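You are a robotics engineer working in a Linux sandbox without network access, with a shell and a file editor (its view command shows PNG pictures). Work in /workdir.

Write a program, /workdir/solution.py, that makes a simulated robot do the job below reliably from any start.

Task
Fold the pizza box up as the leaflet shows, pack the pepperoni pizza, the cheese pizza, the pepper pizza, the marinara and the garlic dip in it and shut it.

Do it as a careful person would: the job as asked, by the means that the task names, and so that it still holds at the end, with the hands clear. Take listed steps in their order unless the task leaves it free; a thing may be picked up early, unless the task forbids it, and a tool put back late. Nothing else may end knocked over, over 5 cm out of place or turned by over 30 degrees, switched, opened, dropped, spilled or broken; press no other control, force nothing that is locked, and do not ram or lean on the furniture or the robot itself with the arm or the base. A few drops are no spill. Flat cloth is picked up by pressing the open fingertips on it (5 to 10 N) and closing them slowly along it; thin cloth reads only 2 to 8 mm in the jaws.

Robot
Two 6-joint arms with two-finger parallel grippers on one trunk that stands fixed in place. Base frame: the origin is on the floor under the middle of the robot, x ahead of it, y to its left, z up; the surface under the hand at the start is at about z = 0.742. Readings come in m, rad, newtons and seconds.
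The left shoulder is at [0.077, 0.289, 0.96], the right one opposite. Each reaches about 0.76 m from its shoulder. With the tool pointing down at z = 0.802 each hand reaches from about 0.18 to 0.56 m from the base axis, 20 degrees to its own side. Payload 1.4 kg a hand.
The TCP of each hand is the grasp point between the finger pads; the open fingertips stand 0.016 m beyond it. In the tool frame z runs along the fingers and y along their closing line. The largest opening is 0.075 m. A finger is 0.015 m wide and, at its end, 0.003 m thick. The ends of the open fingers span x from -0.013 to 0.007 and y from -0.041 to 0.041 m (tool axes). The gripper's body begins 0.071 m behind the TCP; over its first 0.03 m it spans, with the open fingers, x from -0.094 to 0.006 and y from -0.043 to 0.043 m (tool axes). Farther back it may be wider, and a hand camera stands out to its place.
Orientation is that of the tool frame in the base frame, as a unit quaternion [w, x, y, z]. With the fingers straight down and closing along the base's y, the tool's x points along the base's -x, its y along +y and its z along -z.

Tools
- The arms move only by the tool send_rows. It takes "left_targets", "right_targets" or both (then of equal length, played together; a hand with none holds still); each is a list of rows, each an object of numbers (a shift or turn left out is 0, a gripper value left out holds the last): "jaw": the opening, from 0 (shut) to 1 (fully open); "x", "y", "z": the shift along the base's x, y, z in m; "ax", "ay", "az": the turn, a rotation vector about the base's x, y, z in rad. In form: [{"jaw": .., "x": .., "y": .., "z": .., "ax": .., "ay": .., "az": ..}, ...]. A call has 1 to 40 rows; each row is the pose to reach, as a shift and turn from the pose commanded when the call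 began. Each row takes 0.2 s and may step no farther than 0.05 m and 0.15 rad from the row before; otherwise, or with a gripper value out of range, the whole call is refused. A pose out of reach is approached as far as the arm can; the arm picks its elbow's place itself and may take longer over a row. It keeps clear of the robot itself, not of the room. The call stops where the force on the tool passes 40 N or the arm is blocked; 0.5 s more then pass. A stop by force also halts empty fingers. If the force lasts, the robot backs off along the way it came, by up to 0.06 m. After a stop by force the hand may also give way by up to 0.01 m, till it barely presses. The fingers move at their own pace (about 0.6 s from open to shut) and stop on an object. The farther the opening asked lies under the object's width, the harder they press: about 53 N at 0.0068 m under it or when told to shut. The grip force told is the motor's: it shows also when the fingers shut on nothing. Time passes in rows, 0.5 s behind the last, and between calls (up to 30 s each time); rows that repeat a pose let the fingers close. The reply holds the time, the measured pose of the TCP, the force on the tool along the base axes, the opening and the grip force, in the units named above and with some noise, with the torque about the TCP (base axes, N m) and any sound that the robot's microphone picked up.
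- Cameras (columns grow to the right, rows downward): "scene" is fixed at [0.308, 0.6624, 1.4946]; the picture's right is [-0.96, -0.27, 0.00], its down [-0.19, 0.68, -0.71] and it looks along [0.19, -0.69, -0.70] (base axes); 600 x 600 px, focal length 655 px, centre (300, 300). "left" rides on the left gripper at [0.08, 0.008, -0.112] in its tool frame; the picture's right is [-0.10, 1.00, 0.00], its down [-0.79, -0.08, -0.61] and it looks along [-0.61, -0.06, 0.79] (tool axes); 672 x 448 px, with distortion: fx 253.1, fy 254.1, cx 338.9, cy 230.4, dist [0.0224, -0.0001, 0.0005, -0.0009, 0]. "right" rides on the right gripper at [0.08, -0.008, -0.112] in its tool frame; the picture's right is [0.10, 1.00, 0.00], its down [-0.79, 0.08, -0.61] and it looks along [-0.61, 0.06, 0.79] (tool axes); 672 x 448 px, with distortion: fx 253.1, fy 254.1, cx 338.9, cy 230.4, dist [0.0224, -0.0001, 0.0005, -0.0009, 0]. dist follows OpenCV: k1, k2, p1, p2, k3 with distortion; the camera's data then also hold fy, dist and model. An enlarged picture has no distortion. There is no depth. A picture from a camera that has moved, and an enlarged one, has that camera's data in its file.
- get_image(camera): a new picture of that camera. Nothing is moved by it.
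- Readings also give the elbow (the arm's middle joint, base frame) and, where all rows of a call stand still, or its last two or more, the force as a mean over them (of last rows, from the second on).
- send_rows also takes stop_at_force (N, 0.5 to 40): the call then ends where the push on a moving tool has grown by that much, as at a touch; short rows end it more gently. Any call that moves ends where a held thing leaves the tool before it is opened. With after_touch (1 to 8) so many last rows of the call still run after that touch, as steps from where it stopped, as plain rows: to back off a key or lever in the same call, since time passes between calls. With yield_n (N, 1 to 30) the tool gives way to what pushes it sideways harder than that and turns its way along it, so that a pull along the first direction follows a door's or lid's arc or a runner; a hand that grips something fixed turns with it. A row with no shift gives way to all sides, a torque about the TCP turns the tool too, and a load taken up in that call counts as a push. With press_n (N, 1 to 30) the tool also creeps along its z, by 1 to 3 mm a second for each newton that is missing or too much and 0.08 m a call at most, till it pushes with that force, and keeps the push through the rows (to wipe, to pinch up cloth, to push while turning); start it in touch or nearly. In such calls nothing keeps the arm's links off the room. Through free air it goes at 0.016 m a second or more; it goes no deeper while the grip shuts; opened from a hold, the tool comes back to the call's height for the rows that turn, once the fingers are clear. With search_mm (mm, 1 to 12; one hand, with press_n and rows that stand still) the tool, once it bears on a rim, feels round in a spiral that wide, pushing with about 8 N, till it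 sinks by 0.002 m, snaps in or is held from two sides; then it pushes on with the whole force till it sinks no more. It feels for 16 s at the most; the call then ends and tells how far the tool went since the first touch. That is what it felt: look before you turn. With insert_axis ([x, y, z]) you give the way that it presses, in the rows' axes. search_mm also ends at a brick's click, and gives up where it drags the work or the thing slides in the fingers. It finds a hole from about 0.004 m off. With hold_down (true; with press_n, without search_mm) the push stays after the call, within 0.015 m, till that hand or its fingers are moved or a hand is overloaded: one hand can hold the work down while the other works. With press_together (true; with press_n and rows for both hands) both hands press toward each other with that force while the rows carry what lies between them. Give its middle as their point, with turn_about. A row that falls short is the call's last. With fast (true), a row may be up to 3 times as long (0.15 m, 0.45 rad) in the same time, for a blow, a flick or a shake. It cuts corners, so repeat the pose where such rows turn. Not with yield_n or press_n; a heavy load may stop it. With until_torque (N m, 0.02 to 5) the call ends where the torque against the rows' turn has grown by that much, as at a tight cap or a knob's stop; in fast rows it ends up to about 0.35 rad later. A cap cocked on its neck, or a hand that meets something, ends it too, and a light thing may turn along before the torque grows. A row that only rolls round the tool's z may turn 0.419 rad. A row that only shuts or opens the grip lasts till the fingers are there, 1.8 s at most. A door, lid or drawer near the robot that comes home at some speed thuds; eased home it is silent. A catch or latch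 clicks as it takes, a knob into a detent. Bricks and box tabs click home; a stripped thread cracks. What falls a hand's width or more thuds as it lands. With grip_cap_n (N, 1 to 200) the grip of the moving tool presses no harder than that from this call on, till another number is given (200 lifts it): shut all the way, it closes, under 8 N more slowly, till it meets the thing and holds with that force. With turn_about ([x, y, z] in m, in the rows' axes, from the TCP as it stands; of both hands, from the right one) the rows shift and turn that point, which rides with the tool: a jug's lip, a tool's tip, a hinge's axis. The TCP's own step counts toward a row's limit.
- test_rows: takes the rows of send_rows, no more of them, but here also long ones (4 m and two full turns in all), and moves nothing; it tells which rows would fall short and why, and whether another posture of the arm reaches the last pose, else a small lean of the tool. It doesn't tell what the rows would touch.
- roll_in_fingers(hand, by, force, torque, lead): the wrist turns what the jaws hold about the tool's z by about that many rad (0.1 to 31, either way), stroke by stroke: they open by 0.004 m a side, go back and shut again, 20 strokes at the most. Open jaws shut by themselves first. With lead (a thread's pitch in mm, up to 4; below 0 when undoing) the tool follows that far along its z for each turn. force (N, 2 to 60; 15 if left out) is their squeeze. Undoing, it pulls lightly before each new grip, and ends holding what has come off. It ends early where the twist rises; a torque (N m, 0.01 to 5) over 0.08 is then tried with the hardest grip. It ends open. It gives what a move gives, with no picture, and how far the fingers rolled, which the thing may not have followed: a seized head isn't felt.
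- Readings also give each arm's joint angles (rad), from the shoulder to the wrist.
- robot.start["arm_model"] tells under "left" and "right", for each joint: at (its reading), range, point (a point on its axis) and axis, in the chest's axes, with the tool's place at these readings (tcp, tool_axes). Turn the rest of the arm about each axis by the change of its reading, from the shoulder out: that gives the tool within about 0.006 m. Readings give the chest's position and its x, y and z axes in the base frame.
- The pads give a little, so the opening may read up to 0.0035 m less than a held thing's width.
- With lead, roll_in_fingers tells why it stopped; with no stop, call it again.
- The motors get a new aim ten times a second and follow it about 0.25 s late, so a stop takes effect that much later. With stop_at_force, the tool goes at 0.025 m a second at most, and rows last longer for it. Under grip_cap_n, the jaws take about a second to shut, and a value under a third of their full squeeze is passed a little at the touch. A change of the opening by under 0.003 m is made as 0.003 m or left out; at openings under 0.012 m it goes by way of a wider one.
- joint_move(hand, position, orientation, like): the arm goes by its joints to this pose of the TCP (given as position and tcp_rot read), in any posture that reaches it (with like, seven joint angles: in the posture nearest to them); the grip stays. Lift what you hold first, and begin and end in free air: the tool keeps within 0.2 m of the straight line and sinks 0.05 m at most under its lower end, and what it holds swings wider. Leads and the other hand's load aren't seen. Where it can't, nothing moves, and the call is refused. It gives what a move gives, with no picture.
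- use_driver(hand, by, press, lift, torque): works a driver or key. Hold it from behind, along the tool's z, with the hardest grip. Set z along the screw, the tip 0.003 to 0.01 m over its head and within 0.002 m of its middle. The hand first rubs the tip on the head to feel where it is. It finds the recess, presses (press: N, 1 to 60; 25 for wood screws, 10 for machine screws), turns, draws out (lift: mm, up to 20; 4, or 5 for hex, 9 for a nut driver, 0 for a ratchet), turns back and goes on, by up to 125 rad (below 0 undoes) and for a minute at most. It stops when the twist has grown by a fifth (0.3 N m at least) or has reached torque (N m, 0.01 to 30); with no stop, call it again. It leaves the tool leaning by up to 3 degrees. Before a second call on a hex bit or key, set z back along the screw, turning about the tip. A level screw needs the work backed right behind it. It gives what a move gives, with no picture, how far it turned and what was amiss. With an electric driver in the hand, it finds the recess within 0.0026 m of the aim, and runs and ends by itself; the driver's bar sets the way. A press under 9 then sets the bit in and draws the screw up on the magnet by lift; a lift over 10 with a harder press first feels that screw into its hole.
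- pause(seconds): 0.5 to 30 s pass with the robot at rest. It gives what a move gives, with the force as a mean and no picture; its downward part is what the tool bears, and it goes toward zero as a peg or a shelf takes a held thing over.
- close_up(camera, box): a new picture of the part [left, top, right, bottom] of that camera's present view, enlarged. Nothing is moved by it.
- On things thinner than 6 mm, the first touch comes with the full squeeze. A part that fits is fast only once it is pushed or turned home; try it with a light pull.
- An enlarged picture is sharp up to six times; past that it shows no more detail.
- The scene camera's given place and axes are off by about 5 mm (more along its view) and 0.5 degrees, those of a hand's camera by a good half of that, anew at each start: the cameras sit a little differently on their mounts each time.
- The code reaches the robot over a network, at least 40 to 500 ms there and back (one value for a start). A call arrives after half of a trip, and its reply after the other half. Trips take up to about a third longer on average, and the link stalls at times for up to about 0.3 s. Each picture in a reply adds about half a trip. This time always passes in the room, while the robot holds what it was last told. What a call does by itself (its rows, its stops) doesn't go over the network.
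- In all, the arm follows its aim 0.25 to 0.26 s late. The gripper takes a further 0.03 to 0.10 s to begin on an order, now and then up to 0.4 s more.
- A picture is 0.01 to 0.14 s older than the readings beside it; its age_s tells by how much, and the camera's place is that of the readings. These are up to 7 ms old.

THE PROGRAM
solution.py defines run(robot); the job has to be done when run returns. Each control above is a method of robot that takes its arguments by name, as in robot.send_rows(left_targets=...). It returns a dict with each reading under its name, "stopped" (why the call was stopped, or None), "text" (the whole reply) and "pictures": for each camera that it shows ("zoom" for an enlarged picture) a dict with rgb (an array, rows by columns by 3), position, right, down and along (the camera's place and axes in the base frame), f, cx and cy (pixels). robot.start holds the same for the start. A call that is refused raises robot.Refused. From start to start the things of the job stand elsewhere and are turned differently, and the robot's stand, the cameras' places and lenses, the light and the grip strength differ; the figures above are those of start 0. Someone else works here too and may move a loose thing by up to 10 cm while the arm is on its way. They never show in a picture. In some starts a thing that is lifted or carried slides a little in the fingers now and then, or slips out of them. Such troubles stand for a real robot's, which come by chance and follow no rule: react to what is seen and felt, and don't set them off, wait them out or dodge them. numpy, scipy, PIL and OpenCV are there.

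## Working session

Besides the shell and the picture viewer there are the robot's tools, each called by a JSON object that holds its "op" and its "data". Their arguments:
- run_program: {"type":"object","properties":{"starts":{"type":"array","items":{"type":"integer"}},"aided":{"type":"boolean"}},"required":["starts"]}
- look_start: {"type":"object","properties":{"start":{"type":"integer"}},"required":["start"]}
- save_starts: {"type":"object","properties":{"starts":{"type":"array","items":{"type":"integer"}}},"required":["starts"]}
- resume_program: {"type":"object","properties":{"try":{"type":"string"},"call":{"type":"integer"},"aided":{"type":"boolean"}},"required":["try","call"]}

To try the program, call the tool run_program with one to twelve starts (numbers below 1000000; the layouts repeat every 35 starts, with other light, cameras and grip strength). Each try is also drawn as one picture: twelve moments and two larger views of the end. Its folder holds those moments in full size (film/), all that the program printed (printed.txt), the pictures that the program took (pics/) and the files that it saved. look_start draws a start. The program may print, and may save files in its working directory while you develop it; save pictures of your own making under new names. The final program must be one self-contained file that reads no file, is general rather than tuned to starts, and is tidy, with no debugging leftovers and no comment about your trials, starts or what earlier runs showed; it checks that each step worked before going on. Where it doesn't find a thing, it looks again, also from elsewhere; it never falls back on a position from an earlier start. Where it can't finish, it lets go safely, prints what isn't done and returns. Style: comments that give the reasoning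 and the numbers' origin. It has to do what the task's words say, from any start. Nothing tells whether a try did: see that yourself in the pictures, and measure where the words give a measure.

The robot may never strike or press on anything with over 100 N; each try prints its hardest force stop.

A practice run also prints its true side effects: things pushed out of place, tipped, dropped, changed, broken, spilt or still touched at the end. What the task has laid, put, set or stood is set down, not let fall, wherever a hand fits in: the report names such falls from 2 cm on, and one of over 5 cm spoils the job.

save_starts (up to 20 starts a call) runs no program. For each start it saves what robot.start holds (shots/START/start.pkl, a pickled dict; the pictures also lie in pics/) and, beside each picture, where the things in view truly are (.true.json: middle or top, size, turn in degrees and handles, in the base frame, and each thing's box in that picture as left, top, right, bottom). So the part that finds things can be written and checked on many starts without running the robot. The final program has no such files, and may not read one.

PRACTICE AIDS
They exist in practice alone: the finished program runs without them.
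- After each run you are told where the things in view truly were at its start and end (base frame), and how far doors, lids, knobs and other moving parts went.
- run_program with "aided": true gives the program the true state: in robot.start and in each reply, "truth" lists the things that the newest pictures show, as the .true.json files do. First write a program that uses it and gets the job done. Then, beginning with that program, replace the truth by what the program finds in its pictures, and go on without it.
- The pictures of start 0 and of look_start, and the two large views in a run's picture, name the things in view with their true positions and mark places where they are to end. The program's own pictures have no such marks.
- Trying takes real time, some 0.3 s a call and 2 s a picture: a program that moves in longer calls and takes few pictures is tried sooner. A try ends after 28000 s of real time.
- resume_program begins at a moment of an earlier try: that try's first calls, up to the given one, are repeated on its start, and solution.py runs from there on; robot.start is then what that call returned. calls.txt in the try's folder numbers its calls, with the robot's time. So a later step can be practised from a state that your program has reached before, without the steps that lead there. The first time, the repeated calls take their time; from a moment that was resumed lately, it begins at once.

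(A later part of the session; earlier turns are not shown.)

```bash
cd /workdir && wc -l src/*.py && ls
```

```text
   79 src/01_geom.py
  121 src/02_box.py
   62 src/03_arm.py
   82 src/04_solids.py
   75 src/05_view.py
  328 src/06_belief.py
   56 src/07_find.py
  394 src/08_motion.py
  159 src/09_fold.py
  197 src/10_front.py
   63 src/11_lid.py
   87 src/dev.py
 1703 total
dry
exp.py
exp_lid.py
last
lib0.py
m.pkl
mk
pics
runs
shots
solution.py
src
start0
tools
v
```

```bash
cd /workdir && cat src/01_geom.py src/02_box.py src/03_arm.py src/04_solids.py
```

```text
import itertools
import re
from collections import namedtuple
from functools import partial

import cv2
import numpy as np
from scipy.ndimage import map_coordinates
from scipy.spatial import ConvexHull, cKDTree
from scipy.spatial.transform import Rotation

# Lengths are in millimetres and angles in degrees throughout, except for joint angles and
# rotation vectors (rad). Poses are 4 x 4 matrices. Only the calls to the robot use metres.

HANDS = ("left", "right")


def turn(vector):
    return Rotation.from_rotvec(vector).as_matrix()


def rotvec(matrix):
    return Rotation.from_matrix(matrix).as_rotvec()


def rx(degrees):
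    return turn([np.radians(degrees), 0, 0])


def ry(degrees):
    return turn([0, np.radians(degrees), 0])


def rz(degrees):
    return turn([0, 0, np.radians(degrees)])


def sin(degrees):
    return np.sin(np.radians(degrees))


def cos(degrees):
    return np.cos(np.radians(degrees))


def unit(vector):
    vector = np.asarray(vector, float)
    return vector / np.maximum(np.linalg.norm(vector, axis=-1, keepdims=True), 1e-9)


def pose(position=(0, 0, 0), rotation=np.eye(3)):
    matrix = np.eye(4)
    matrix[:3, :3], matrix[:3, 3] = rotation, position
    return matrix


def inverse(matrix):
    return pose(-matrix[:3, 3] @ matrix[:3, :3], matrix[:3, :3].T)


def apply(matrix, points):
    return np.asarray(points, float) @ matrix[:3, :3].T + matrix[:3, 3]


def about(point, vector):
    """The turn by a rotation vector about an axis through a point."""
    rotation = turn(vector)
    return pose(point - rotation @ point, rotation)


def between(first, last, share):
    swing = rotvec(last[:3, :3] @ first[:3, :3].T)
    return pose(first[:3, 3] + share * (last[:3, 3] - first[:3, 3]), turn(share * swing) @ first[:3, :3])


def read_pose(reading, hand):
    w, x, y, z = reading[hand + "_tcp_rot"]
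    return pose(1000 * np.array(reading[hand + "_position"]), Rotation.from_quat([x, y, z, w]).as_matrix())


# ---------------------------------------------------------------------------------------------
# The box. Its frame lies in the middle of the base, half way through the card, with x toward
# the lid and y to the left. The outlines are those of the flat blank, measured from above.
# ---------------------------------------------------------------------------------------------

CARD = 3.0
HALF_X, HALF_Y = 76.5, 91.5    # the creases round the base
WALL = 49.5                    # from a wall's crease to its upper edge
EAR_X = 73.5                   # the ears' creases


def mirrored(half):
    return half + [(x, -y) for x, y in reversed(half)]


def blank_panels():
    """name: (parent, a point of the crease, the crease's axis, convex outline)."""
    panels = {
        "base": (None, (0, 0), (0, 0), mirrored([(76.5, 91.5), (-76.5, 91.5)])),
        "front": ("base", (-76.5, 0), (0, 1), mirrored([(-76.5, 93.2), (-125.8, 93.2)])),
        "top": ("front", (-125.8, 0), (0, 1), mirrored([(-125.8, 89), (-132.5, 89)])),
        "inner": ("top", (-132.5, 0), (0, 1), mirrored([(-132.5, 89), (-179.3, 86)])),
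        "back": ("base", (76.5, 0), (0, -1), mirrored([(126, 92), (76.5, 92)])),
        "lid": ("back", (126, 0), (0, -1), mirrored([(270, 88), (126, 88)])),
        "lip": ("lid", (270, 0), (0, -1), mirrored([(313, 70.5), (270, 83.3)])),
    }
    for side, s in (("left", 1), ("right", -1)):
        ear = [(73.5, 95.3), (132, 95.3), (132, 129.2), (112, 139.2), (73.5, 139.2)]
        flap = [(134, 88), (136, 96.5), (141, 104), (149.5, 111.7), (163, 120.6), (179, 128.7),
                (248.5, 128.7), (265.5, 88)]
        panels[side] = ("base", (0, s * 91.5), (s, 0),
                        [(75, s * 91.5), (75, s * 141.2), (-75, s * 141.2), (-75, s * 91.5)])
        panels[side + " back ear"] = (side, (73.5, 0), (0, -1), [(x, s * y) for x, y in ear])
        panels[side + " front ear"] = (side, (-73.5, 0), (0, 1), [(-x, s * y) for x, y in ear])
        panels[side + " flap"] = ("lid", (0, s * 86.7), (s, 0), [(x, s * y) for x, y in flap])
    return panels


PANELS = blank_panels()
CREASES = [name for name in PANELS if name != "base"]


def panel_poses(angles):
    """For each panel, the motion that takes it from the flat blank to the folded box."""
    poses = {"base": np.eye(4)}
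    for name in CREASES:
        parent, point, axis, _ = PANELS[name]
        poses[name] = poses[parent] @ about(np.r_[point, 0.0], np.radians(angles[name]) * np.r_[axis, 0.0])
    return poses


def sides_of(outline):
    """Start, end and outward normal of each side of a convex outline."""
    start = np.array(outline, float)
    end = np.roll(start, -1, 0)
    normal = unit((end - start)[:, ::-1] * [1, -1])
    normal *= np.sign(np.sum(normal * (start - start.mean(0)), 1))[:, None]
    return start, end, normal


PANEL_SIDES = {name: sides_of(panel[3]) for name, panel in PANELS.items()}


def outside(name, points):
    """How far points of the blank's plane lie outside a panel (below 0 inside it)."""
    start, _, normal = PANEL_SIDES[name]
    return (points[..., :2] @ normal.T - np.sum(start * normal, 1)).max(-1)


def blank_edges(spacing=4.0):
    """Points along the blank's edges: their panel, place, outward normal, and whether they lie on a crease.

    Creases count as edges round the two panels that end up on top of the box.
    """
    found = []
    for number, name in enumerate(PANELS):
        sides = list(zip(*PANEL_SIDES[name]))
        for s in (1, -1) * (name == "base"):    # the slots for the tabs
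            start, end, normal = sides_of([(-72, s * 32), (-67.3, s * 32), (-67.3, s * 69), (-72, s * 69)])
            sides += zip(start, end, -normal)
        for start, end, normal in sides:
            count = max(1, int(np.linalg.norm(end - start) / spacing))
            for share in (np.arange(count) + 0.5) / count:
                point = start + share * (end - start)
                creased = any(outside(other, point + 0.5 * normal) < 0 for other in PANELS if other != name)
                if name == "inner" and normal[0] < -0.9 and 33 < abs(point[1]) < 68:
                    point = point + 3 * normal    # the tabs
                if not creased or name in ("top", "lid"):
                    found.append((number, np.r_[point + creased * (normal * (1, 0)), 0], np.r_[normal, 0], creased))
    return [np.array(column) for column in zip(*found)]


EDGE_PANEL, EDGE_POINT, EDGE_NORMAL, EDGE_CREASED = blank_edges()


def carries(crease, panel):
    return panel is not None and (panel == crease or carries(crease, PANELS[panel][0]))


CARRIES = np.array([[carries(crease, panel) for panel in PANELS] for crease in PANELS])

def carried_edges(*creases):
    """Which edge points move with any of these creases."""
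    return CARRIES[[list(PANELS).index(name) for name in creases]].any(0)[EDGE_PANEL]


def crease_frame(name, along=0.0):
    """A frame of the flat blank on a crease, by its panel's middle: x along it, y into the panel."""
    _, point, axis, outline = PANELS[name]
    x = np.r_[axis, 0.0]
    ends = np.array(outline) @ axis
    return pose(np.r_[point, 0] + x * (along + (ends.min() + ends.max()) / 2), np.c_[x, np.cross((0, 0, 1), x), (0, 0, 1)])


def width_of(name):
    """From a panel's crease to its far edge."""
    outline = np.array(PANELS[name][3])
    return apply(inverse(crease_frame(name)), np.c_[outline, np.zeros(len(outline))])[:, 1].max()


# ---------------------------------------------------------------------------------------------
# The arms: a turning base, three parallel hinges, and two wrist joints whose axes meet.
# ---------------------------------------------------------------------------------------------

TIP = np.array([1.0, 0.0, 16.0])    # the middle of the fingertips' ends, in the tool frame


class Chain:
    """One arm's kinematics, from the robot's own description."""

    def __init__(self, start, hand):
        model = start["arm_model"][hand]
        real = [i for i, axis in enumerate(model["axis"]) if any(axis)]
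        chest = pose(1000 * np.array(start["chest position"]), np.array(start["chest axes"]).T)
        self.limits = np.array(model["range"])[real]
        self.points = apply(chest, 1000 * np.array(model["point"])[real])
        self.axes = unit(np.array(model["axis"])[real] @ chest[:3, :3].T)
        self.tool = chest @ pose(1000 * np.array(model["tcp"]), turn(rotvec(np.array(model["tool_axes"]).T)))
        # With all joints at zero the arm stands straight up and its axes lie along the base's.
        self.tool, self.points, axes = self.forward(-np.array(model["at"])[real])
        self.axes, self.tool[:3, :3] = axes.round(), self.tool[:3, :3].round()
        self.wrist = apply(inverse(self.tool), [self.points[5, 0], self.points[0, 1], self.points[5, 2]])

    def forward(self, joints):
        """The tool's pose, and a point and the direction of each joint's axis."""
        moved, points, axes = np.eye(4), [], []
        for point, axis, rotation in zip(self.points, self.axes, turn(self.axes * joints[:, None])):
            points.append(apply(moved, point))
            axes.append(moved[:3, :3] @ axis)
            moved = moved @ pose(point - rotation @ point, rotation)
        return moved @ self.tool, np.array(points), np.array(axes)

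    def solve(self, tool):
        """Joint angles for a tool pose, elbow up. Beyond its reach the elbow comes out bent backward."""
        wrist = apply(tool, self.wrist) - self.points[0]
        bearing = np.arctan2(wrist[1], wrist[0])
        rotation = turn([0, 0, -bearing]) @ tool[:3, :3] @ self.tool[:3, :3].T
        pointing = rotation @ self.tool[:3, 2]
        pitch = np.arctan2(pointing[0], pointing[2]) % (2 * np.pi)
        swing = np.arccos(np.clip(pointing @ self.tool[:3, 2], -1, 1))
        rest = turn(-swing * self.axes[4]) @ turn([0, -pitch, 0]) @ rotation
        # In the arm's plane, as complex numbers: the real part is up, the imaginary part outward.
        places = (self.points - self.points[0]) @ [1j, 0, 1]
        upper, fore = places[2] - places[1], places[3] - places[2]
        goal = wrist[2] + 1j * np.hypot(*wrist[:2]) - (places[5] - places[3]) * np.exp(1j * pitch) - places[1]
        stretch = (abs(goal) ** 2 - abs(upper) ** 2 - abs(fore) ** 2) / (2 * abs(upper * fore))
        elbow = (np.arccos(max(stretch, -1)) if stretch < 1 else -np.arccosh(stretch)) - np.angle(fore / upper)
        shoulder = np.angle(goal / (upper + fore * np.exp(1j * elbow)))
        return np.array([bearing * self.axes[0, 2], shoulder, elbow, pitch - shoulder - elbow, swing,
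                         np.arctan2(rest[0, 2], rest[0, 0])])

    def within(self, joints):
        low, high = self.limits.T + [[0.01], [-0.01]]
        low[2] = np.radians(20)
        return np.clip(joints, low, high)

    def room(self, joints):
        """Degrees left before a joint's end, or before the elbow is straight (at 14 degrees)."""
        return min(np.degrees(min((joints - self.limits[:, 0]).min(), (self.limits[:, 1] - joints).min())),
                   (np.degrees(joints[2]) - 14) / 3)



# ---------------------------------------------------------------------------------------------
# Convex solids, to tell what a camera can see and what a hand would meet.
# ---------------------------------------------------------------------------------------------

def solid(corners):
    """The planes (n, d) of the corners' hull: n . x + d < 0 inside."""
    return np.unique(ConvexHull(corners).equations.round(5), axis=0)


def lofted(*layers):
    """Corners in the tool frame, from layers (height over the fingertips, x from, to, y from, to)."""
    return np.array([(x, y, TIP[2] - h) for h, x0, x1, y0, y1 in layers for x in (x0, x1) for y in (y0, y1)])


# The gripper as measured in pictures from the side. A finger is a triangular plate: its edge on
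# the camera's side is straight, the other slants at 45 degrees.
FINGER_PARTS = [lofted((0, -4.5, 6.5, 0, 2.2), (28, -32, 7, 0, 6.8)),
                lofted((28, -32, 7, 0, 6.8), (55, -62, 7, 1, 18.5)),
                lofted((55, -62, 7, 1, 18.5), (66, -94, 7, 2, 23.5), (83, -94, 7, 2, 23.5))]
HAND_PARTS = [lofted((77, -94, 7, -43, 43), (105, -94, 7, -43, 43)),
              lofted((105, -72, -16, -28, 28), (210, -72, -16, -28, 28)),
              lofted((133, -16, 75, -12, 12), (143, -16, 75, -12, 12)),
              lofted((123, 72, 100, -20, 20), (153, 72, 100, -20, 20))]
FINGER_SOLIDS = {s: [solid(part * [1, s, 1]) for part in FINGER_PARTS] for s in (1, -1)}
HAND_SOLIDS = [solid(part) for part in HAND_PARTS]
PANEL_SOLIDS = [solid([(x, y, z) for x, y in panel[3] for z in (-CARD / 2, CARD / 2)]) for panel in PANELS.values()]


def wireframe(parts, spacing=14):
    """Points along the edges of eight-cornered parts."""
    return np.unique(np.vstack([np.linspace(part[i], part[i | bit], 2 + int(np.linalg.norm(part[i] - part[i | bit]) / spacing))
                                for part in parts for i in range(8) for bit in (1, 2, 4)]).round(2), axis=0)


FINGER_POINTS, HAND_POINTS = wireframe(FINGER_PARTS), wireframe(HAND_PARTS, 25)


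def hand_points(gap):
    finger = FINGER_POINTS + (0, gap / 2, 0)
    return np.r_[finger, finger * (1, -1, 1), HAND_POINTS]


def block(low, high):
    return np.c_[np.r_[np.eye(3), -np.eye(3)], np.r_[-np.asarray(high, float), low]]


def hand_solids(tool, gap, with_camera=True):
    """(pose, planes) of a gripper's parts."""
    parts = [(tool @ pose((0, s * gap / 2, 0)), planes) for s in (1, -1) for planes in FINGER_SOLIDS[s]]
    return parts + [(tool, planes) for planes in HAND_SOLIDS[:4 if with_camera else 2]]


def link_solids(points, axes):
    """(pose, planes) of square beams round an arm's links and its wrist motor."""
    wrist = points[5] + axes[5] * ((points[4] - points[5]) @ axes[5])
    parts = []
    for first, last, across in ((points[1], points[2], axes[1]), (points[2], points[3], axes[1]),
                                (points[3], wrist, axes[1]), (wrist, wrist + 60 * unit(points[4] - wrist), axes[1])):
        along = unit(last - first)
        frame = pose(first, np.c_[along, across, np.cross(along, across)])
        parts.append((frame, block((-40, -42, -42), (np.linalg.norm(last - first) + 40, 42, 42))))
    return parts


def hides(frame, planes, eye, points, margin):
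    """Which of the lines from the eye to the points pass through a solid grown by a margin."""
    normals = planes[:, :3] @ frame[:3, :3].T
    gap = (eye - frame[:3, 3]) @ normals.T + planes[:, 3] - margin
    rate = (points - eye) @ normals.T
    crossing = -gap / np.where(np.abs(rate) < 1e-9, 1e-9, rate)
    enter = np.where(rate <= -1e-9, crossing, 0).max(1, initial=0)
    leave = np.where(rate > -1e-9, crossing, 1).min(1, initial=1)
    return enter < leave

def distance_to(solids):
    """A function that tells how near any of its points comes to any of the (pose, planes)."""
    planes = np.vstack([planes @ inverse(frame) for frame, planes in solids])
    firsts = np.cumsum([0] + [len(planes) for _, planes in solids[:-1]])
    return lambda points: np.maximum.reduceat(points @ planes[:, :3].T + planes[:, 3], firsts, axis=1).min()
```

```bash
cd /workdir && cat src/08_motion.py
```

```text
# ---------------------------------------------------------------------------------------------
# Moving. The joints are springs with friction, so the command has to lead the wanted path by
# the friction's dead band, and a push is made by leading it farther still.
# ---------------------------------------------------------------------------------------------

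OPEN = 75.0
DOWN = np.diag([-1.0, 1.0, -1.0])    # fingers down, closing along y, camera toward the robot
DEAD_BAND = np.radians([0.27, 0.6, 0.52, 0.42, 0.42, 0.42])    # lag of each joint in free moves
STIFFNESS = np.array([80.0, 80, 80, 10, 10, 10])               # N m per rad
OTHER = {"left": "right", "right": "left"}
# Spots of the blank where one hand may pin it to the table while the other one works.
ON_BASE = mirrored([(-25, 35), (5, 30), (30, 35)])
BY_BACK_WALL = mirrored([(20, 35), (35, 25)])
ON_RIDGE = mirrored([(-129, 76)])
ANYWHERE = mirrored([(-150, 70), (-105, 75), (0, 30), (105, 70), (170, 105), (235, 105)])

# One pose on a path: the tool's true pose, the opening, the fingertips' push (N) and twist (N m),
# whether the jaws squeeze what holds them that far apart, and the crease angles that differ by then.
NO_PUSH = np.zeros(6)
Step = namedtuple("Step", "tool gap push squeeze folds", defaults=[NO_PUSH, False, {}])


def fingers_at(frame, point, rotation=np.eye(3), gap=0.0, push=(0, 0, 0), **more):
    """The step that has the middle of the fingertips at a point of a frame, turned from straight down."""
    return Step(frame @ pose(point, rotation @ DOWN) @ pose(-TIP), gap, np.r_[frame[:3, :3] @ push, 0, 0, 0], **more)


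def leaning(bearing, lean):
    """The turn that swings the fingertips from straight down toward a bearing."""
    return rz(bearing) @ ry(-lean) @ rz(-bearing)


def drawn_back(step, distance):
    return step._replace(tool=step.tool @ pose((0, 0, -distance)), push=NO_PUSH)


def raised(step, height):
    return step._replace(tool=pose((0, 0, height)) @ step.tool, push=NO_PUSH)


def bearing_on(step, point, force):
    """The step with a push and twist that amount to this force at a point of what is held."""
    return step._replace(push=np.r_[force, np.cross(point - apply(step.tool, TIP), force) / 1000])


def blend(first, last, share):
    return last._replace(tool=between(first.tool, last.tool, share), gap=first.gap + share * (last.gap - first.gap),
                         push=first.push + share * (last.push - first.push))


def rows_between(first, last, speed):
    """How many rows of 0.2 s it takes; a radian counts as 200 mm and a newton as 2 mm."""
    way = max(np.linalg.norm(last.tool[:3, 3] - first.tool[:3, 3]), abs(last.gap - first.gap) / 2,
              200 * np.linalg.norm(rotvec(last.tool[:3, :3] @ first.tool[:3, :3].T)),
              2 * np.linalg.norm(last.push - first.push))
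    return max(1, int(np.ceil(way / min(0.2 * speed, 24))))


class Trouble(Exception):
    """A step of the job didn't work."""


class Arm:
    """Turns paths of the true tool into the rows of one hand."""

    def __init__(self, hand, belief):
        self.hand, self.belief, self.chain = hand, belief, belief.chains[hand]
        self.step = Step(belief.tool(hand), belief.gap(hand))
        self.take_over()

    def take_over(self):
        """Go on from where the arm is."""
        self.command = read_pose(self.belief.reading, self.hand)
        self.joints = self.belief.joints(self.hand)
        self.heading = np.zeros(6)    # from -1 to 1: the way that each joint last went
        self.step = self.step._replace(tool=self.belief.tool(self.hand), push=NO_PUSH)

    def aimed(self):
        """The present step, with the tool where the newest calibration puts it."""
        return self.step._replace(tool=self.belief.tool_at(self.hand, self.joints), folds={})

    def advance(self, step):
        """The pose to command for the next step."""
        joints = self.belief.joints_for(self.hand, step.tool)
        self.heading = np.clip(self.heading + (joints - self.joints) / np.radians(0.15), -1, 1)
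        self.joints, self.step = joints, step
        tool, points, axes = self.chain.forward(joints)
        torque = np.cross(axes, apply(tool, TIP) - points) @ step.push[:3] / 1000 + axes @ step.push[3:]
        return self.chain.forward(self.chain.within(joints + self.heading * DEAD_BAND + torque / STIFFNESS))[0]

    def lag(self):
        """From the fingertips to where they should be."""
        return apply(self.step.tool, TIP) - apply(self.belief.tool(self.hand), TIP)

    def push_for(self, shift):
        """The push that bends the arm by this much at the fingertips."""
        tool, points, axes = self.chain.forward(self.joints)
        levers = np.cross(axes, apply(tool, TIP) - points)
        return np.linalg.solve(levers.T / STIFFNESS @ levers / 1000 + 0.5 * np.eye(3), shift)

    def rows(self, steps):
        origin, rows = self.command, []
        for step in steps:
            target = self.advance(step)
            size = max(np.linalg.norm(target[:3, 3] - self.command[:3, 3]) / 49,    # a row's limits
                       np.linalg.norm(rotvec(target[:3, :3] @ self.command[:3, :3].T)) / 0.148)
            self.command = between(self.command, target, 1 / max(size, 1))
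            values = np.r_[(self.command[:3, 3] - origin[:3, 3]) / 1000, rotvec(self.command[:3, :3] @ origin[:3, :3].T),
                           0 if step.squeeze else np.clip(step.gap / OPEN, 0, 1)]
            rows.append(dict(zip(("x", "y", "z", "ax", "ay", "az", "jaw"), values.tolist())))
        return rows


class Planner:
    """Rates the paths of one hand by the room that they leave."""

    # The robot refuses to bring a hand nearer to its trunk than this.
    TRUNK = staticmethod(distance_to([(np.eye(4), block((-200, -450, 0), (168, 450, 868)))]
                                     + [(pose((60, y, 0)), block((-85, -85, 0), (85, 85, 1020))) for y in (300, -300)]))

    def __init__(self, cell, hand, touching=(), other_joints=(None,)):
        self.belief, self.hand, self.chain = cell.belief, hand, cell.belief.chains[hand]
        self.other = distance_to([part for joints in other_joints for part in self.belief.arm_solids(OTHER[hand], joints)])
        self.clutter = distance_to(cell.clutter)
        self.apart = np.array([name not in touching for name in PANELS])
        self.boxes, self.postures = {}, {}

    def joints(self, step):
        key = step.tool.tobytes()
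        if key not in self.postures:
            self.postures[key] = self.belief.joints_for(self.hand, step.tool)
        return self.postures[key]

    def card(self, folds):
        """The distance to the panels that are not to be touched, and the points of their edges."""
        key = tuple((name, np.asarray(value).tobytes()) for name, value in folds.items())
        if key not in self.boxes:
            solids = itertools.compress(zip(self.belief.panels(folds).values(), PANEL_SOLIDS), self.apart)
            self.boxes[key] = distance_to(list(solids)), self.belief.edges(folds)[self.apart[EDGE_PANEL]]
        return self.boxes[key]

    def cost(self, step, wanted=5.0):
        """0 where there is room on all sides; it grows with the square of what is lacking."""
        joints = self.joints(step)
        local = hand_points(step.gap)
        points = apply(step.tool, local)
        _, _, elbow, wrist, motor, _ = self.chain.forward(joints)[1]
        links = np.r_[np.linspace(elbow, wrist, 6), [motor]]
        robot = min(self.TRUNK(points), self.TRUNK(links) - 45, self.other(points) - 15, self.other(links) - 60)
        to_panels, edges = self.card(step.folds)
        card = min(to_panels(points), to_panels(links) - 45, distance_to(hand_solids(step.tool, step.gap))(edges))
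        table = points[local[:, 2] < -10, 2].min() - self.belief["box"][2]
        shortfalls = (wanted - card, wanted - table, (15 - robot) / 5, 3 * (2 - robot), (wanted - self.clutter(points)) / 4)
        return np.sum(np.maximum(shortfalls, 0) ** 2)

    def best(self, options, wanted=5.0, gather=max):
        """Of (dislike, steps, result), the least sum of dislike and the steps' cost, and its result."""
        ranked = []
        for dislike, steps, result in options:
            room = np.inf
            for step in (steps[0], *steps[:0:-1]):
                if room > 1.5:
                    room = min(room, self.chain.room(self.joints(step)))
            if room > 1.5:
                ranked.append((dislike + max(8 - room, 0) ** 2 / 4, steps, result))
        least, chosen = np.inf, None
        for dislike, steps, result in sorted(ranked, key=lambda entry: entry[0]):
            worst = 0
            for step in steps:
                if dislike + worst < least:
                    worst = gather((worst, self.cost(step, wanted)))
            if dislike + worst < least:
                least, chosen = dislike + worst, result
        return least, chosen


class Cell:
    """The robot with what it knows of the table."""

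    TABLE_GUESS = 742.0    # from the task; the true height is found by the cameras
    TOO_TIGHT = 100.0      # the cost of a path that cuts 5 mm into the card

    def __init__(self, robot):
        self.robot = robot
        self.belief = Belief(robot.start, {hand: Chain(robot.start, hand) for hand in HANDS})
        self.belief.state[self.belief.part["box"][:3]] = 380, 0, self.TABLE_GUESS    # the middle of the arms' reach
        self.arms = {hand: Arm(hand, self.belief) for hand in HANDS}
        self.scene = View("scene", robot.start["pictures"]["scene"])
        self.clicks = 0
        self.lane = None    # the blank's first pose: the strip of table along it is known to be clear

    @property
    def clutter(self):
        """Beside the lane lie other things, none taller than the box's walls."""
        return [(self.lane, block((-300, y, -50), (500, y + 500, height))) for y, height in ((165, 30), (-655, 50))]

    def call(self, control, **arguments):
        reply = self.belief.reading = getattr(self.robot, control)(**arguments)
        self.clicks += " ".join(re.findall(r"heard:.*", reply["text"])).count("click")
        return reply

    def move(self, hand, steps, speed=120, rest=0, **options):
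        """Take a hand through a list of steps at about this speed (mm/s), then rest so many rows."""
        arm, fine = self.arms[hand], []
        for first, last in zip([arm.aimed(), *steps], steps):
            count = rows_between(first, last, speed)
            fine += [blend(first, last, (row + 1) / count) for row in range(count)]
        fine += fine[-1:] * rest
        if min(arm.chain.room(self.belief.joints_for(hand, step.tool)) for step in fine) < -3:
            raise Trouble(f"a path is out of the {hand} arm's reach")
        while fine:
            rows = arm.rows(fine[:40])
            reply = self.call("send_rows", **{hand + "_targets": rows}, **options)
            done = len(rows)
            if reply["stopped"]:
                arm.take_over()
                row = re.search(r"row (\d+)", reply["stopped"])
                # Card that turns between the jaws lets them close, which the robot takes for a loss.
                if not (row and "left the tool" in reply["stopped"]):
                    raise Trouble(reply["stopped"])
                done = max(1, int(row[1]))
            fine = fine[done:]

    def work(self, hand, steps, stride=6, most=12, **options):
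        """Go through steps against an unknown resistance, adding the push that the lag calls for."""
        arm, extra = self.arms[hand], np.zeros(6)
        for first, last in zip([arm.aimed(), *steps], steps):
            count = int(np.ceil(np.linalg.norm(last.tool[:3, 3] - first.tool[:3, 3]) / stride + 0.1))
            for row in range(count):
                step = blend(first, last, (row + 1) / count)
                for _ in range(3):
                    self.move(hand, [step._replace(push=step.push + extra)], speed=50, **options)
                    extra[:3] += 0.7 * arm.push_for(arm.lag())
                    extra *= most / max(np.linalg.norm(extra), most)
                    if np.linalg.norm(arm.lag()) < 4:
                        break
            show(self,hand,f'work {arm.step.push[:3]}')

    def go(self, hand, goal):
        """Take a hand through free air, along its joints, leaning the arm back as far as is needed."""
        arm, belief = self.arms[hand], self.belief
        first, last = arm.joints, belief.joints_for(hand, goal.tool)
        options = []
        for lift, spread in itertools.product((0, 6, 12, 20, 30, 42), (0, 20)):
            swerve = np.radians([-spread, -lift, 0, 0, 0, 0])
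            corners = [first, first + swerve * (0, 1, 1, 1, 1, 1), (first + last) / 2 + swerve,
                       last + swerve * (0, 1, 1, 1, 1, 1), last]
            path = [joints for a, b in zip(corners, corners[1:])
                    for joints in np.linspace(a, b, 1 + int(np.ceil(np.linalg.norm((b - a) * (2, 2, 2, 1, 1, 1)) / 0.1)))[1:]]
            steps = [goal._replace(tool=belief.tool_at(hand, joints), folds={}) for joints in path[:-1]] + [goal]
            options.append((0.1 * (lift + spread), steps, steps[::-3][::-1]))
        _, steps = Planner(self, hand).best(options, wanted=15, gather=sum)
        if steps is None:
            raise Trouble(f"the {hand} arm finds no way")
        self.move(hand, steps, rest=1)

    def parking(self, hand):
        side = 1 if hand == "left" else -1
        return fingers_at(np.eye(4), (330, side * 380, self.TABLE_GUESS + 170), ry(-15), gap=40)

    def lift_off(self, hand):
        step = self.arms[hand].aimed()
        self.move(hand, [raised(step, 0), raised(step, 65)], speed=70)

    def park(self, hand):
        step, goal = self.arms[hand].aimed(), self.parking(hand)
        if step.push.any():    # it holds the box for the other hand, which came last and goes first
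            self.park(OTHER[hand])
            self.lift_off(hand)
        if np.linalg.norm(step.tool[:3, 3] - goal.tool[:3, 3]) > 40:
            self.go(hand, goal)

    def pressing(self, spot, rotation):
        """The step that pins the box to the table, with shut fingers on this spot of it."""
        step = fingers_at(self.belief.box, spot, rotation, push=(0, 0, -20))
        height = apply(self.belief.box, spot)[2] + CARD / 2 - apply(step.tool, hand_points(0))[:, 2].min()
        return step._replace(tool=raised(step, height).tool)

    def choose_hold(self, hand, spots, work):
        """The cost and the best way to pin the box down, clear of the steps of the other hand's work."""
        belief, options = self.belief, []
        frames = panel_poses(belief.angles)
        level = [name for name, frame in frames.items()
                 if np.abs(apply(frame, [(x, y, 0) for x, y in PANELS[name][3]])[:, 2]).max() < 6]
        level += ["front", "top", "inner", "left front ear", "right front ear"] * bool(belief["top"] > 70)
        spots = [apply(frames[name], (*spot, 0)) for spot in spots for name in level if outside(name, np.array(spot)) < 0]
        for spot, bearing, lean, heading in itertools.product(spots, range(-150, 151, 30), (15, 30, 45, 58), (-90, 0, 90, 180)):
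            make = partial(self.pressing, spot, rz(bearing) @ ry(-lean) @ rz(heading))
            step = make()
            options.append((lean / 20, [raised(step, 65), *(step._replace(folds=other.folds) for other in work[::3])], make))
        return Planner(self, hand, level, [belief.joints_for(OTHER[hand], step.tool) for step in work[::3]]).best(options, 10)

    def choose(self, options, touching=(), hands=HANDS, held=()):
        """The cost, hand and path that are best, the other hand being parked or holding the box down.

        The options are (dislike, function that makes a path's parts from the present belief),
        in one list for both hands or in a list for each.
        """
        found = []
        for hand in hands:
            paths = [(dislike, sum(make(), []), make) for dislike, make in (options[hand] if hand in options else options)]
            parked = self.belief.joints_for(OTHER[hand], self.parking(OTHER[hand]).tool)
            cost, make = Planner(self, hand, touching, [parked]).best(paths)
            more, hold = self.choose_hold(OTHER[hand], held, sum(make(), [])) if held and make else (0, None)
            found.append((cost + more, hand, make, hold))
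        return min(found, key=lambda entry: entry[0])

    def reach_for(self, options, touching=(), hands=HANDS, held=()):
        """Go to the start of the best path and look. Gives the hand and the function that makes the path."""
        unmoved = False
        for _ in range(4):
            cost, hand, make, hold = self.choose(options, touching, hands, held)
            if cost > self.TOO_TIGHT:
                raise Trouble("no arm can get there")
            note('chose',hand,f'{cost:.1f}',make.func.__name__,brief(make.args[1:]),hold and hold.args[0])
            place, other = self.belief["box"][:2], OTHER[hand]
            self.park(hand if hold else other)
            there = not hold or self.arrive(other, raised(hold(), 65), place, unmoved)
            if hold and there:
                self.move(other, [raised(hold(), 0), hold()], speed=50)
            if there and self.arrive(hand, make()[0][0], place, unmoved):
                return hand, make
            self.belief.box_may_slide(8)
            self.inspect(hand)
            unmoved = np.linalg.norm(self.belief["box"][:2] - place) < 8
        raise Trouble("the box doesn't stay in its place")

    def arrive(self, hand, step, place, if_unseen):
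        """Go to a step near the box, and tell whether the box is still in its place."""
        self.go(hand, step)
        self.belief.box_may_slide(2)
        if not self.belief.see_box(self.picture(hand), 0.6):
            return if_unseen
        return np.linalg.norm(self.belief["box"][:2] - place) < 8

    def check_pinch(self, hand):
        if not 1 < self.belief.gap(hand) < 9:
            raise Trouble(f"the {hand} hand has missed the card")

    def wait(self, seconds):
        while seconds > 0:
            self.call("pause", seconds=float(np.clip(seconds, 0.5, 30)))
            seconds -= 30

    def picture(self, camera):
        return View(camera, self.robot.get_image(camera=camera)["pictures"][camera])

    def close_up(self, point, radius):
        """The scene camera's enlarged picture of a ball round a point."""
        scene = self.scene
        local = apply(inverse(scene.stated), point)
        half = min(scene.focal[0] * radius / local[2], scene.size[0] / 2)
        middle = np.clip(scene.project(local), half, scene.size - half)
        box = [int(value) for value in (*(middle - half), *(middle + half))]
        return View("scene", self.robot.close_up(camera="scene", box=box)["pictures"]["zoom"])

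    def view_of(self, hand, point, distance, heading):
        """A hand camera's picture of a point, from as steeply above as the arm allows."""
        # The point is to show in the half of the picture that the gripper leaves free.
        camera, sight, options = (80, 0, -112), ry(-24)[:, 2], []
        for twist, bearing, lean in itertools.product(range(-90, 91, 30), range(-180, 180, 45), (5, 18, 32, 48)):
            rotation = leaning(bearing, lean) @ rz(twist) @ DOWN
            step = Step(pose(point - rotation @ (distance * sight + camera), rotation), OPEN)
            options.append((6 * np.arccos(-rotation[2] @ sight) + abs(twist - heading) / 20, [step], step))
        _, step = Planner(self, hand).best(options, wanted=20)
        if step is None:
            raise Trouble(f"the {hand} hand finds no place to look from")
        self.go(hand, step)
        return self.picture(hand)

    def inspect(self, hand):
        """Look at the box from one place after another, till all its creases are known."""
        belief = self.belief
        self.park(OTHER[hand])
        for _ in range(2):
            seen = False
            for heading in (90, 0, -60, 40):
                points = belief.edges({})
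                view = self.view_of(hand, (points.min(0) + points.max(0)) / 2, 290, heading)
                seen |= belief.see_box(view) or not seen and find_box(belief, view)
                if seen and not belief.vague():
                    break
            if seen:
                return
            self.park(hand)
            find_box(belief, self.picture("scene"))
        raise Trouble("the box isn't to be found")

    def tip(self, hand, finger=0):
        """Where a fingertip is in the box's frame."""
        tip = TIP + (0, finger * self.belief.gap(hand) / 2, 0)
        return apply(inverse(self.belief.box) @ self.belief.tool(hand), tip)
```

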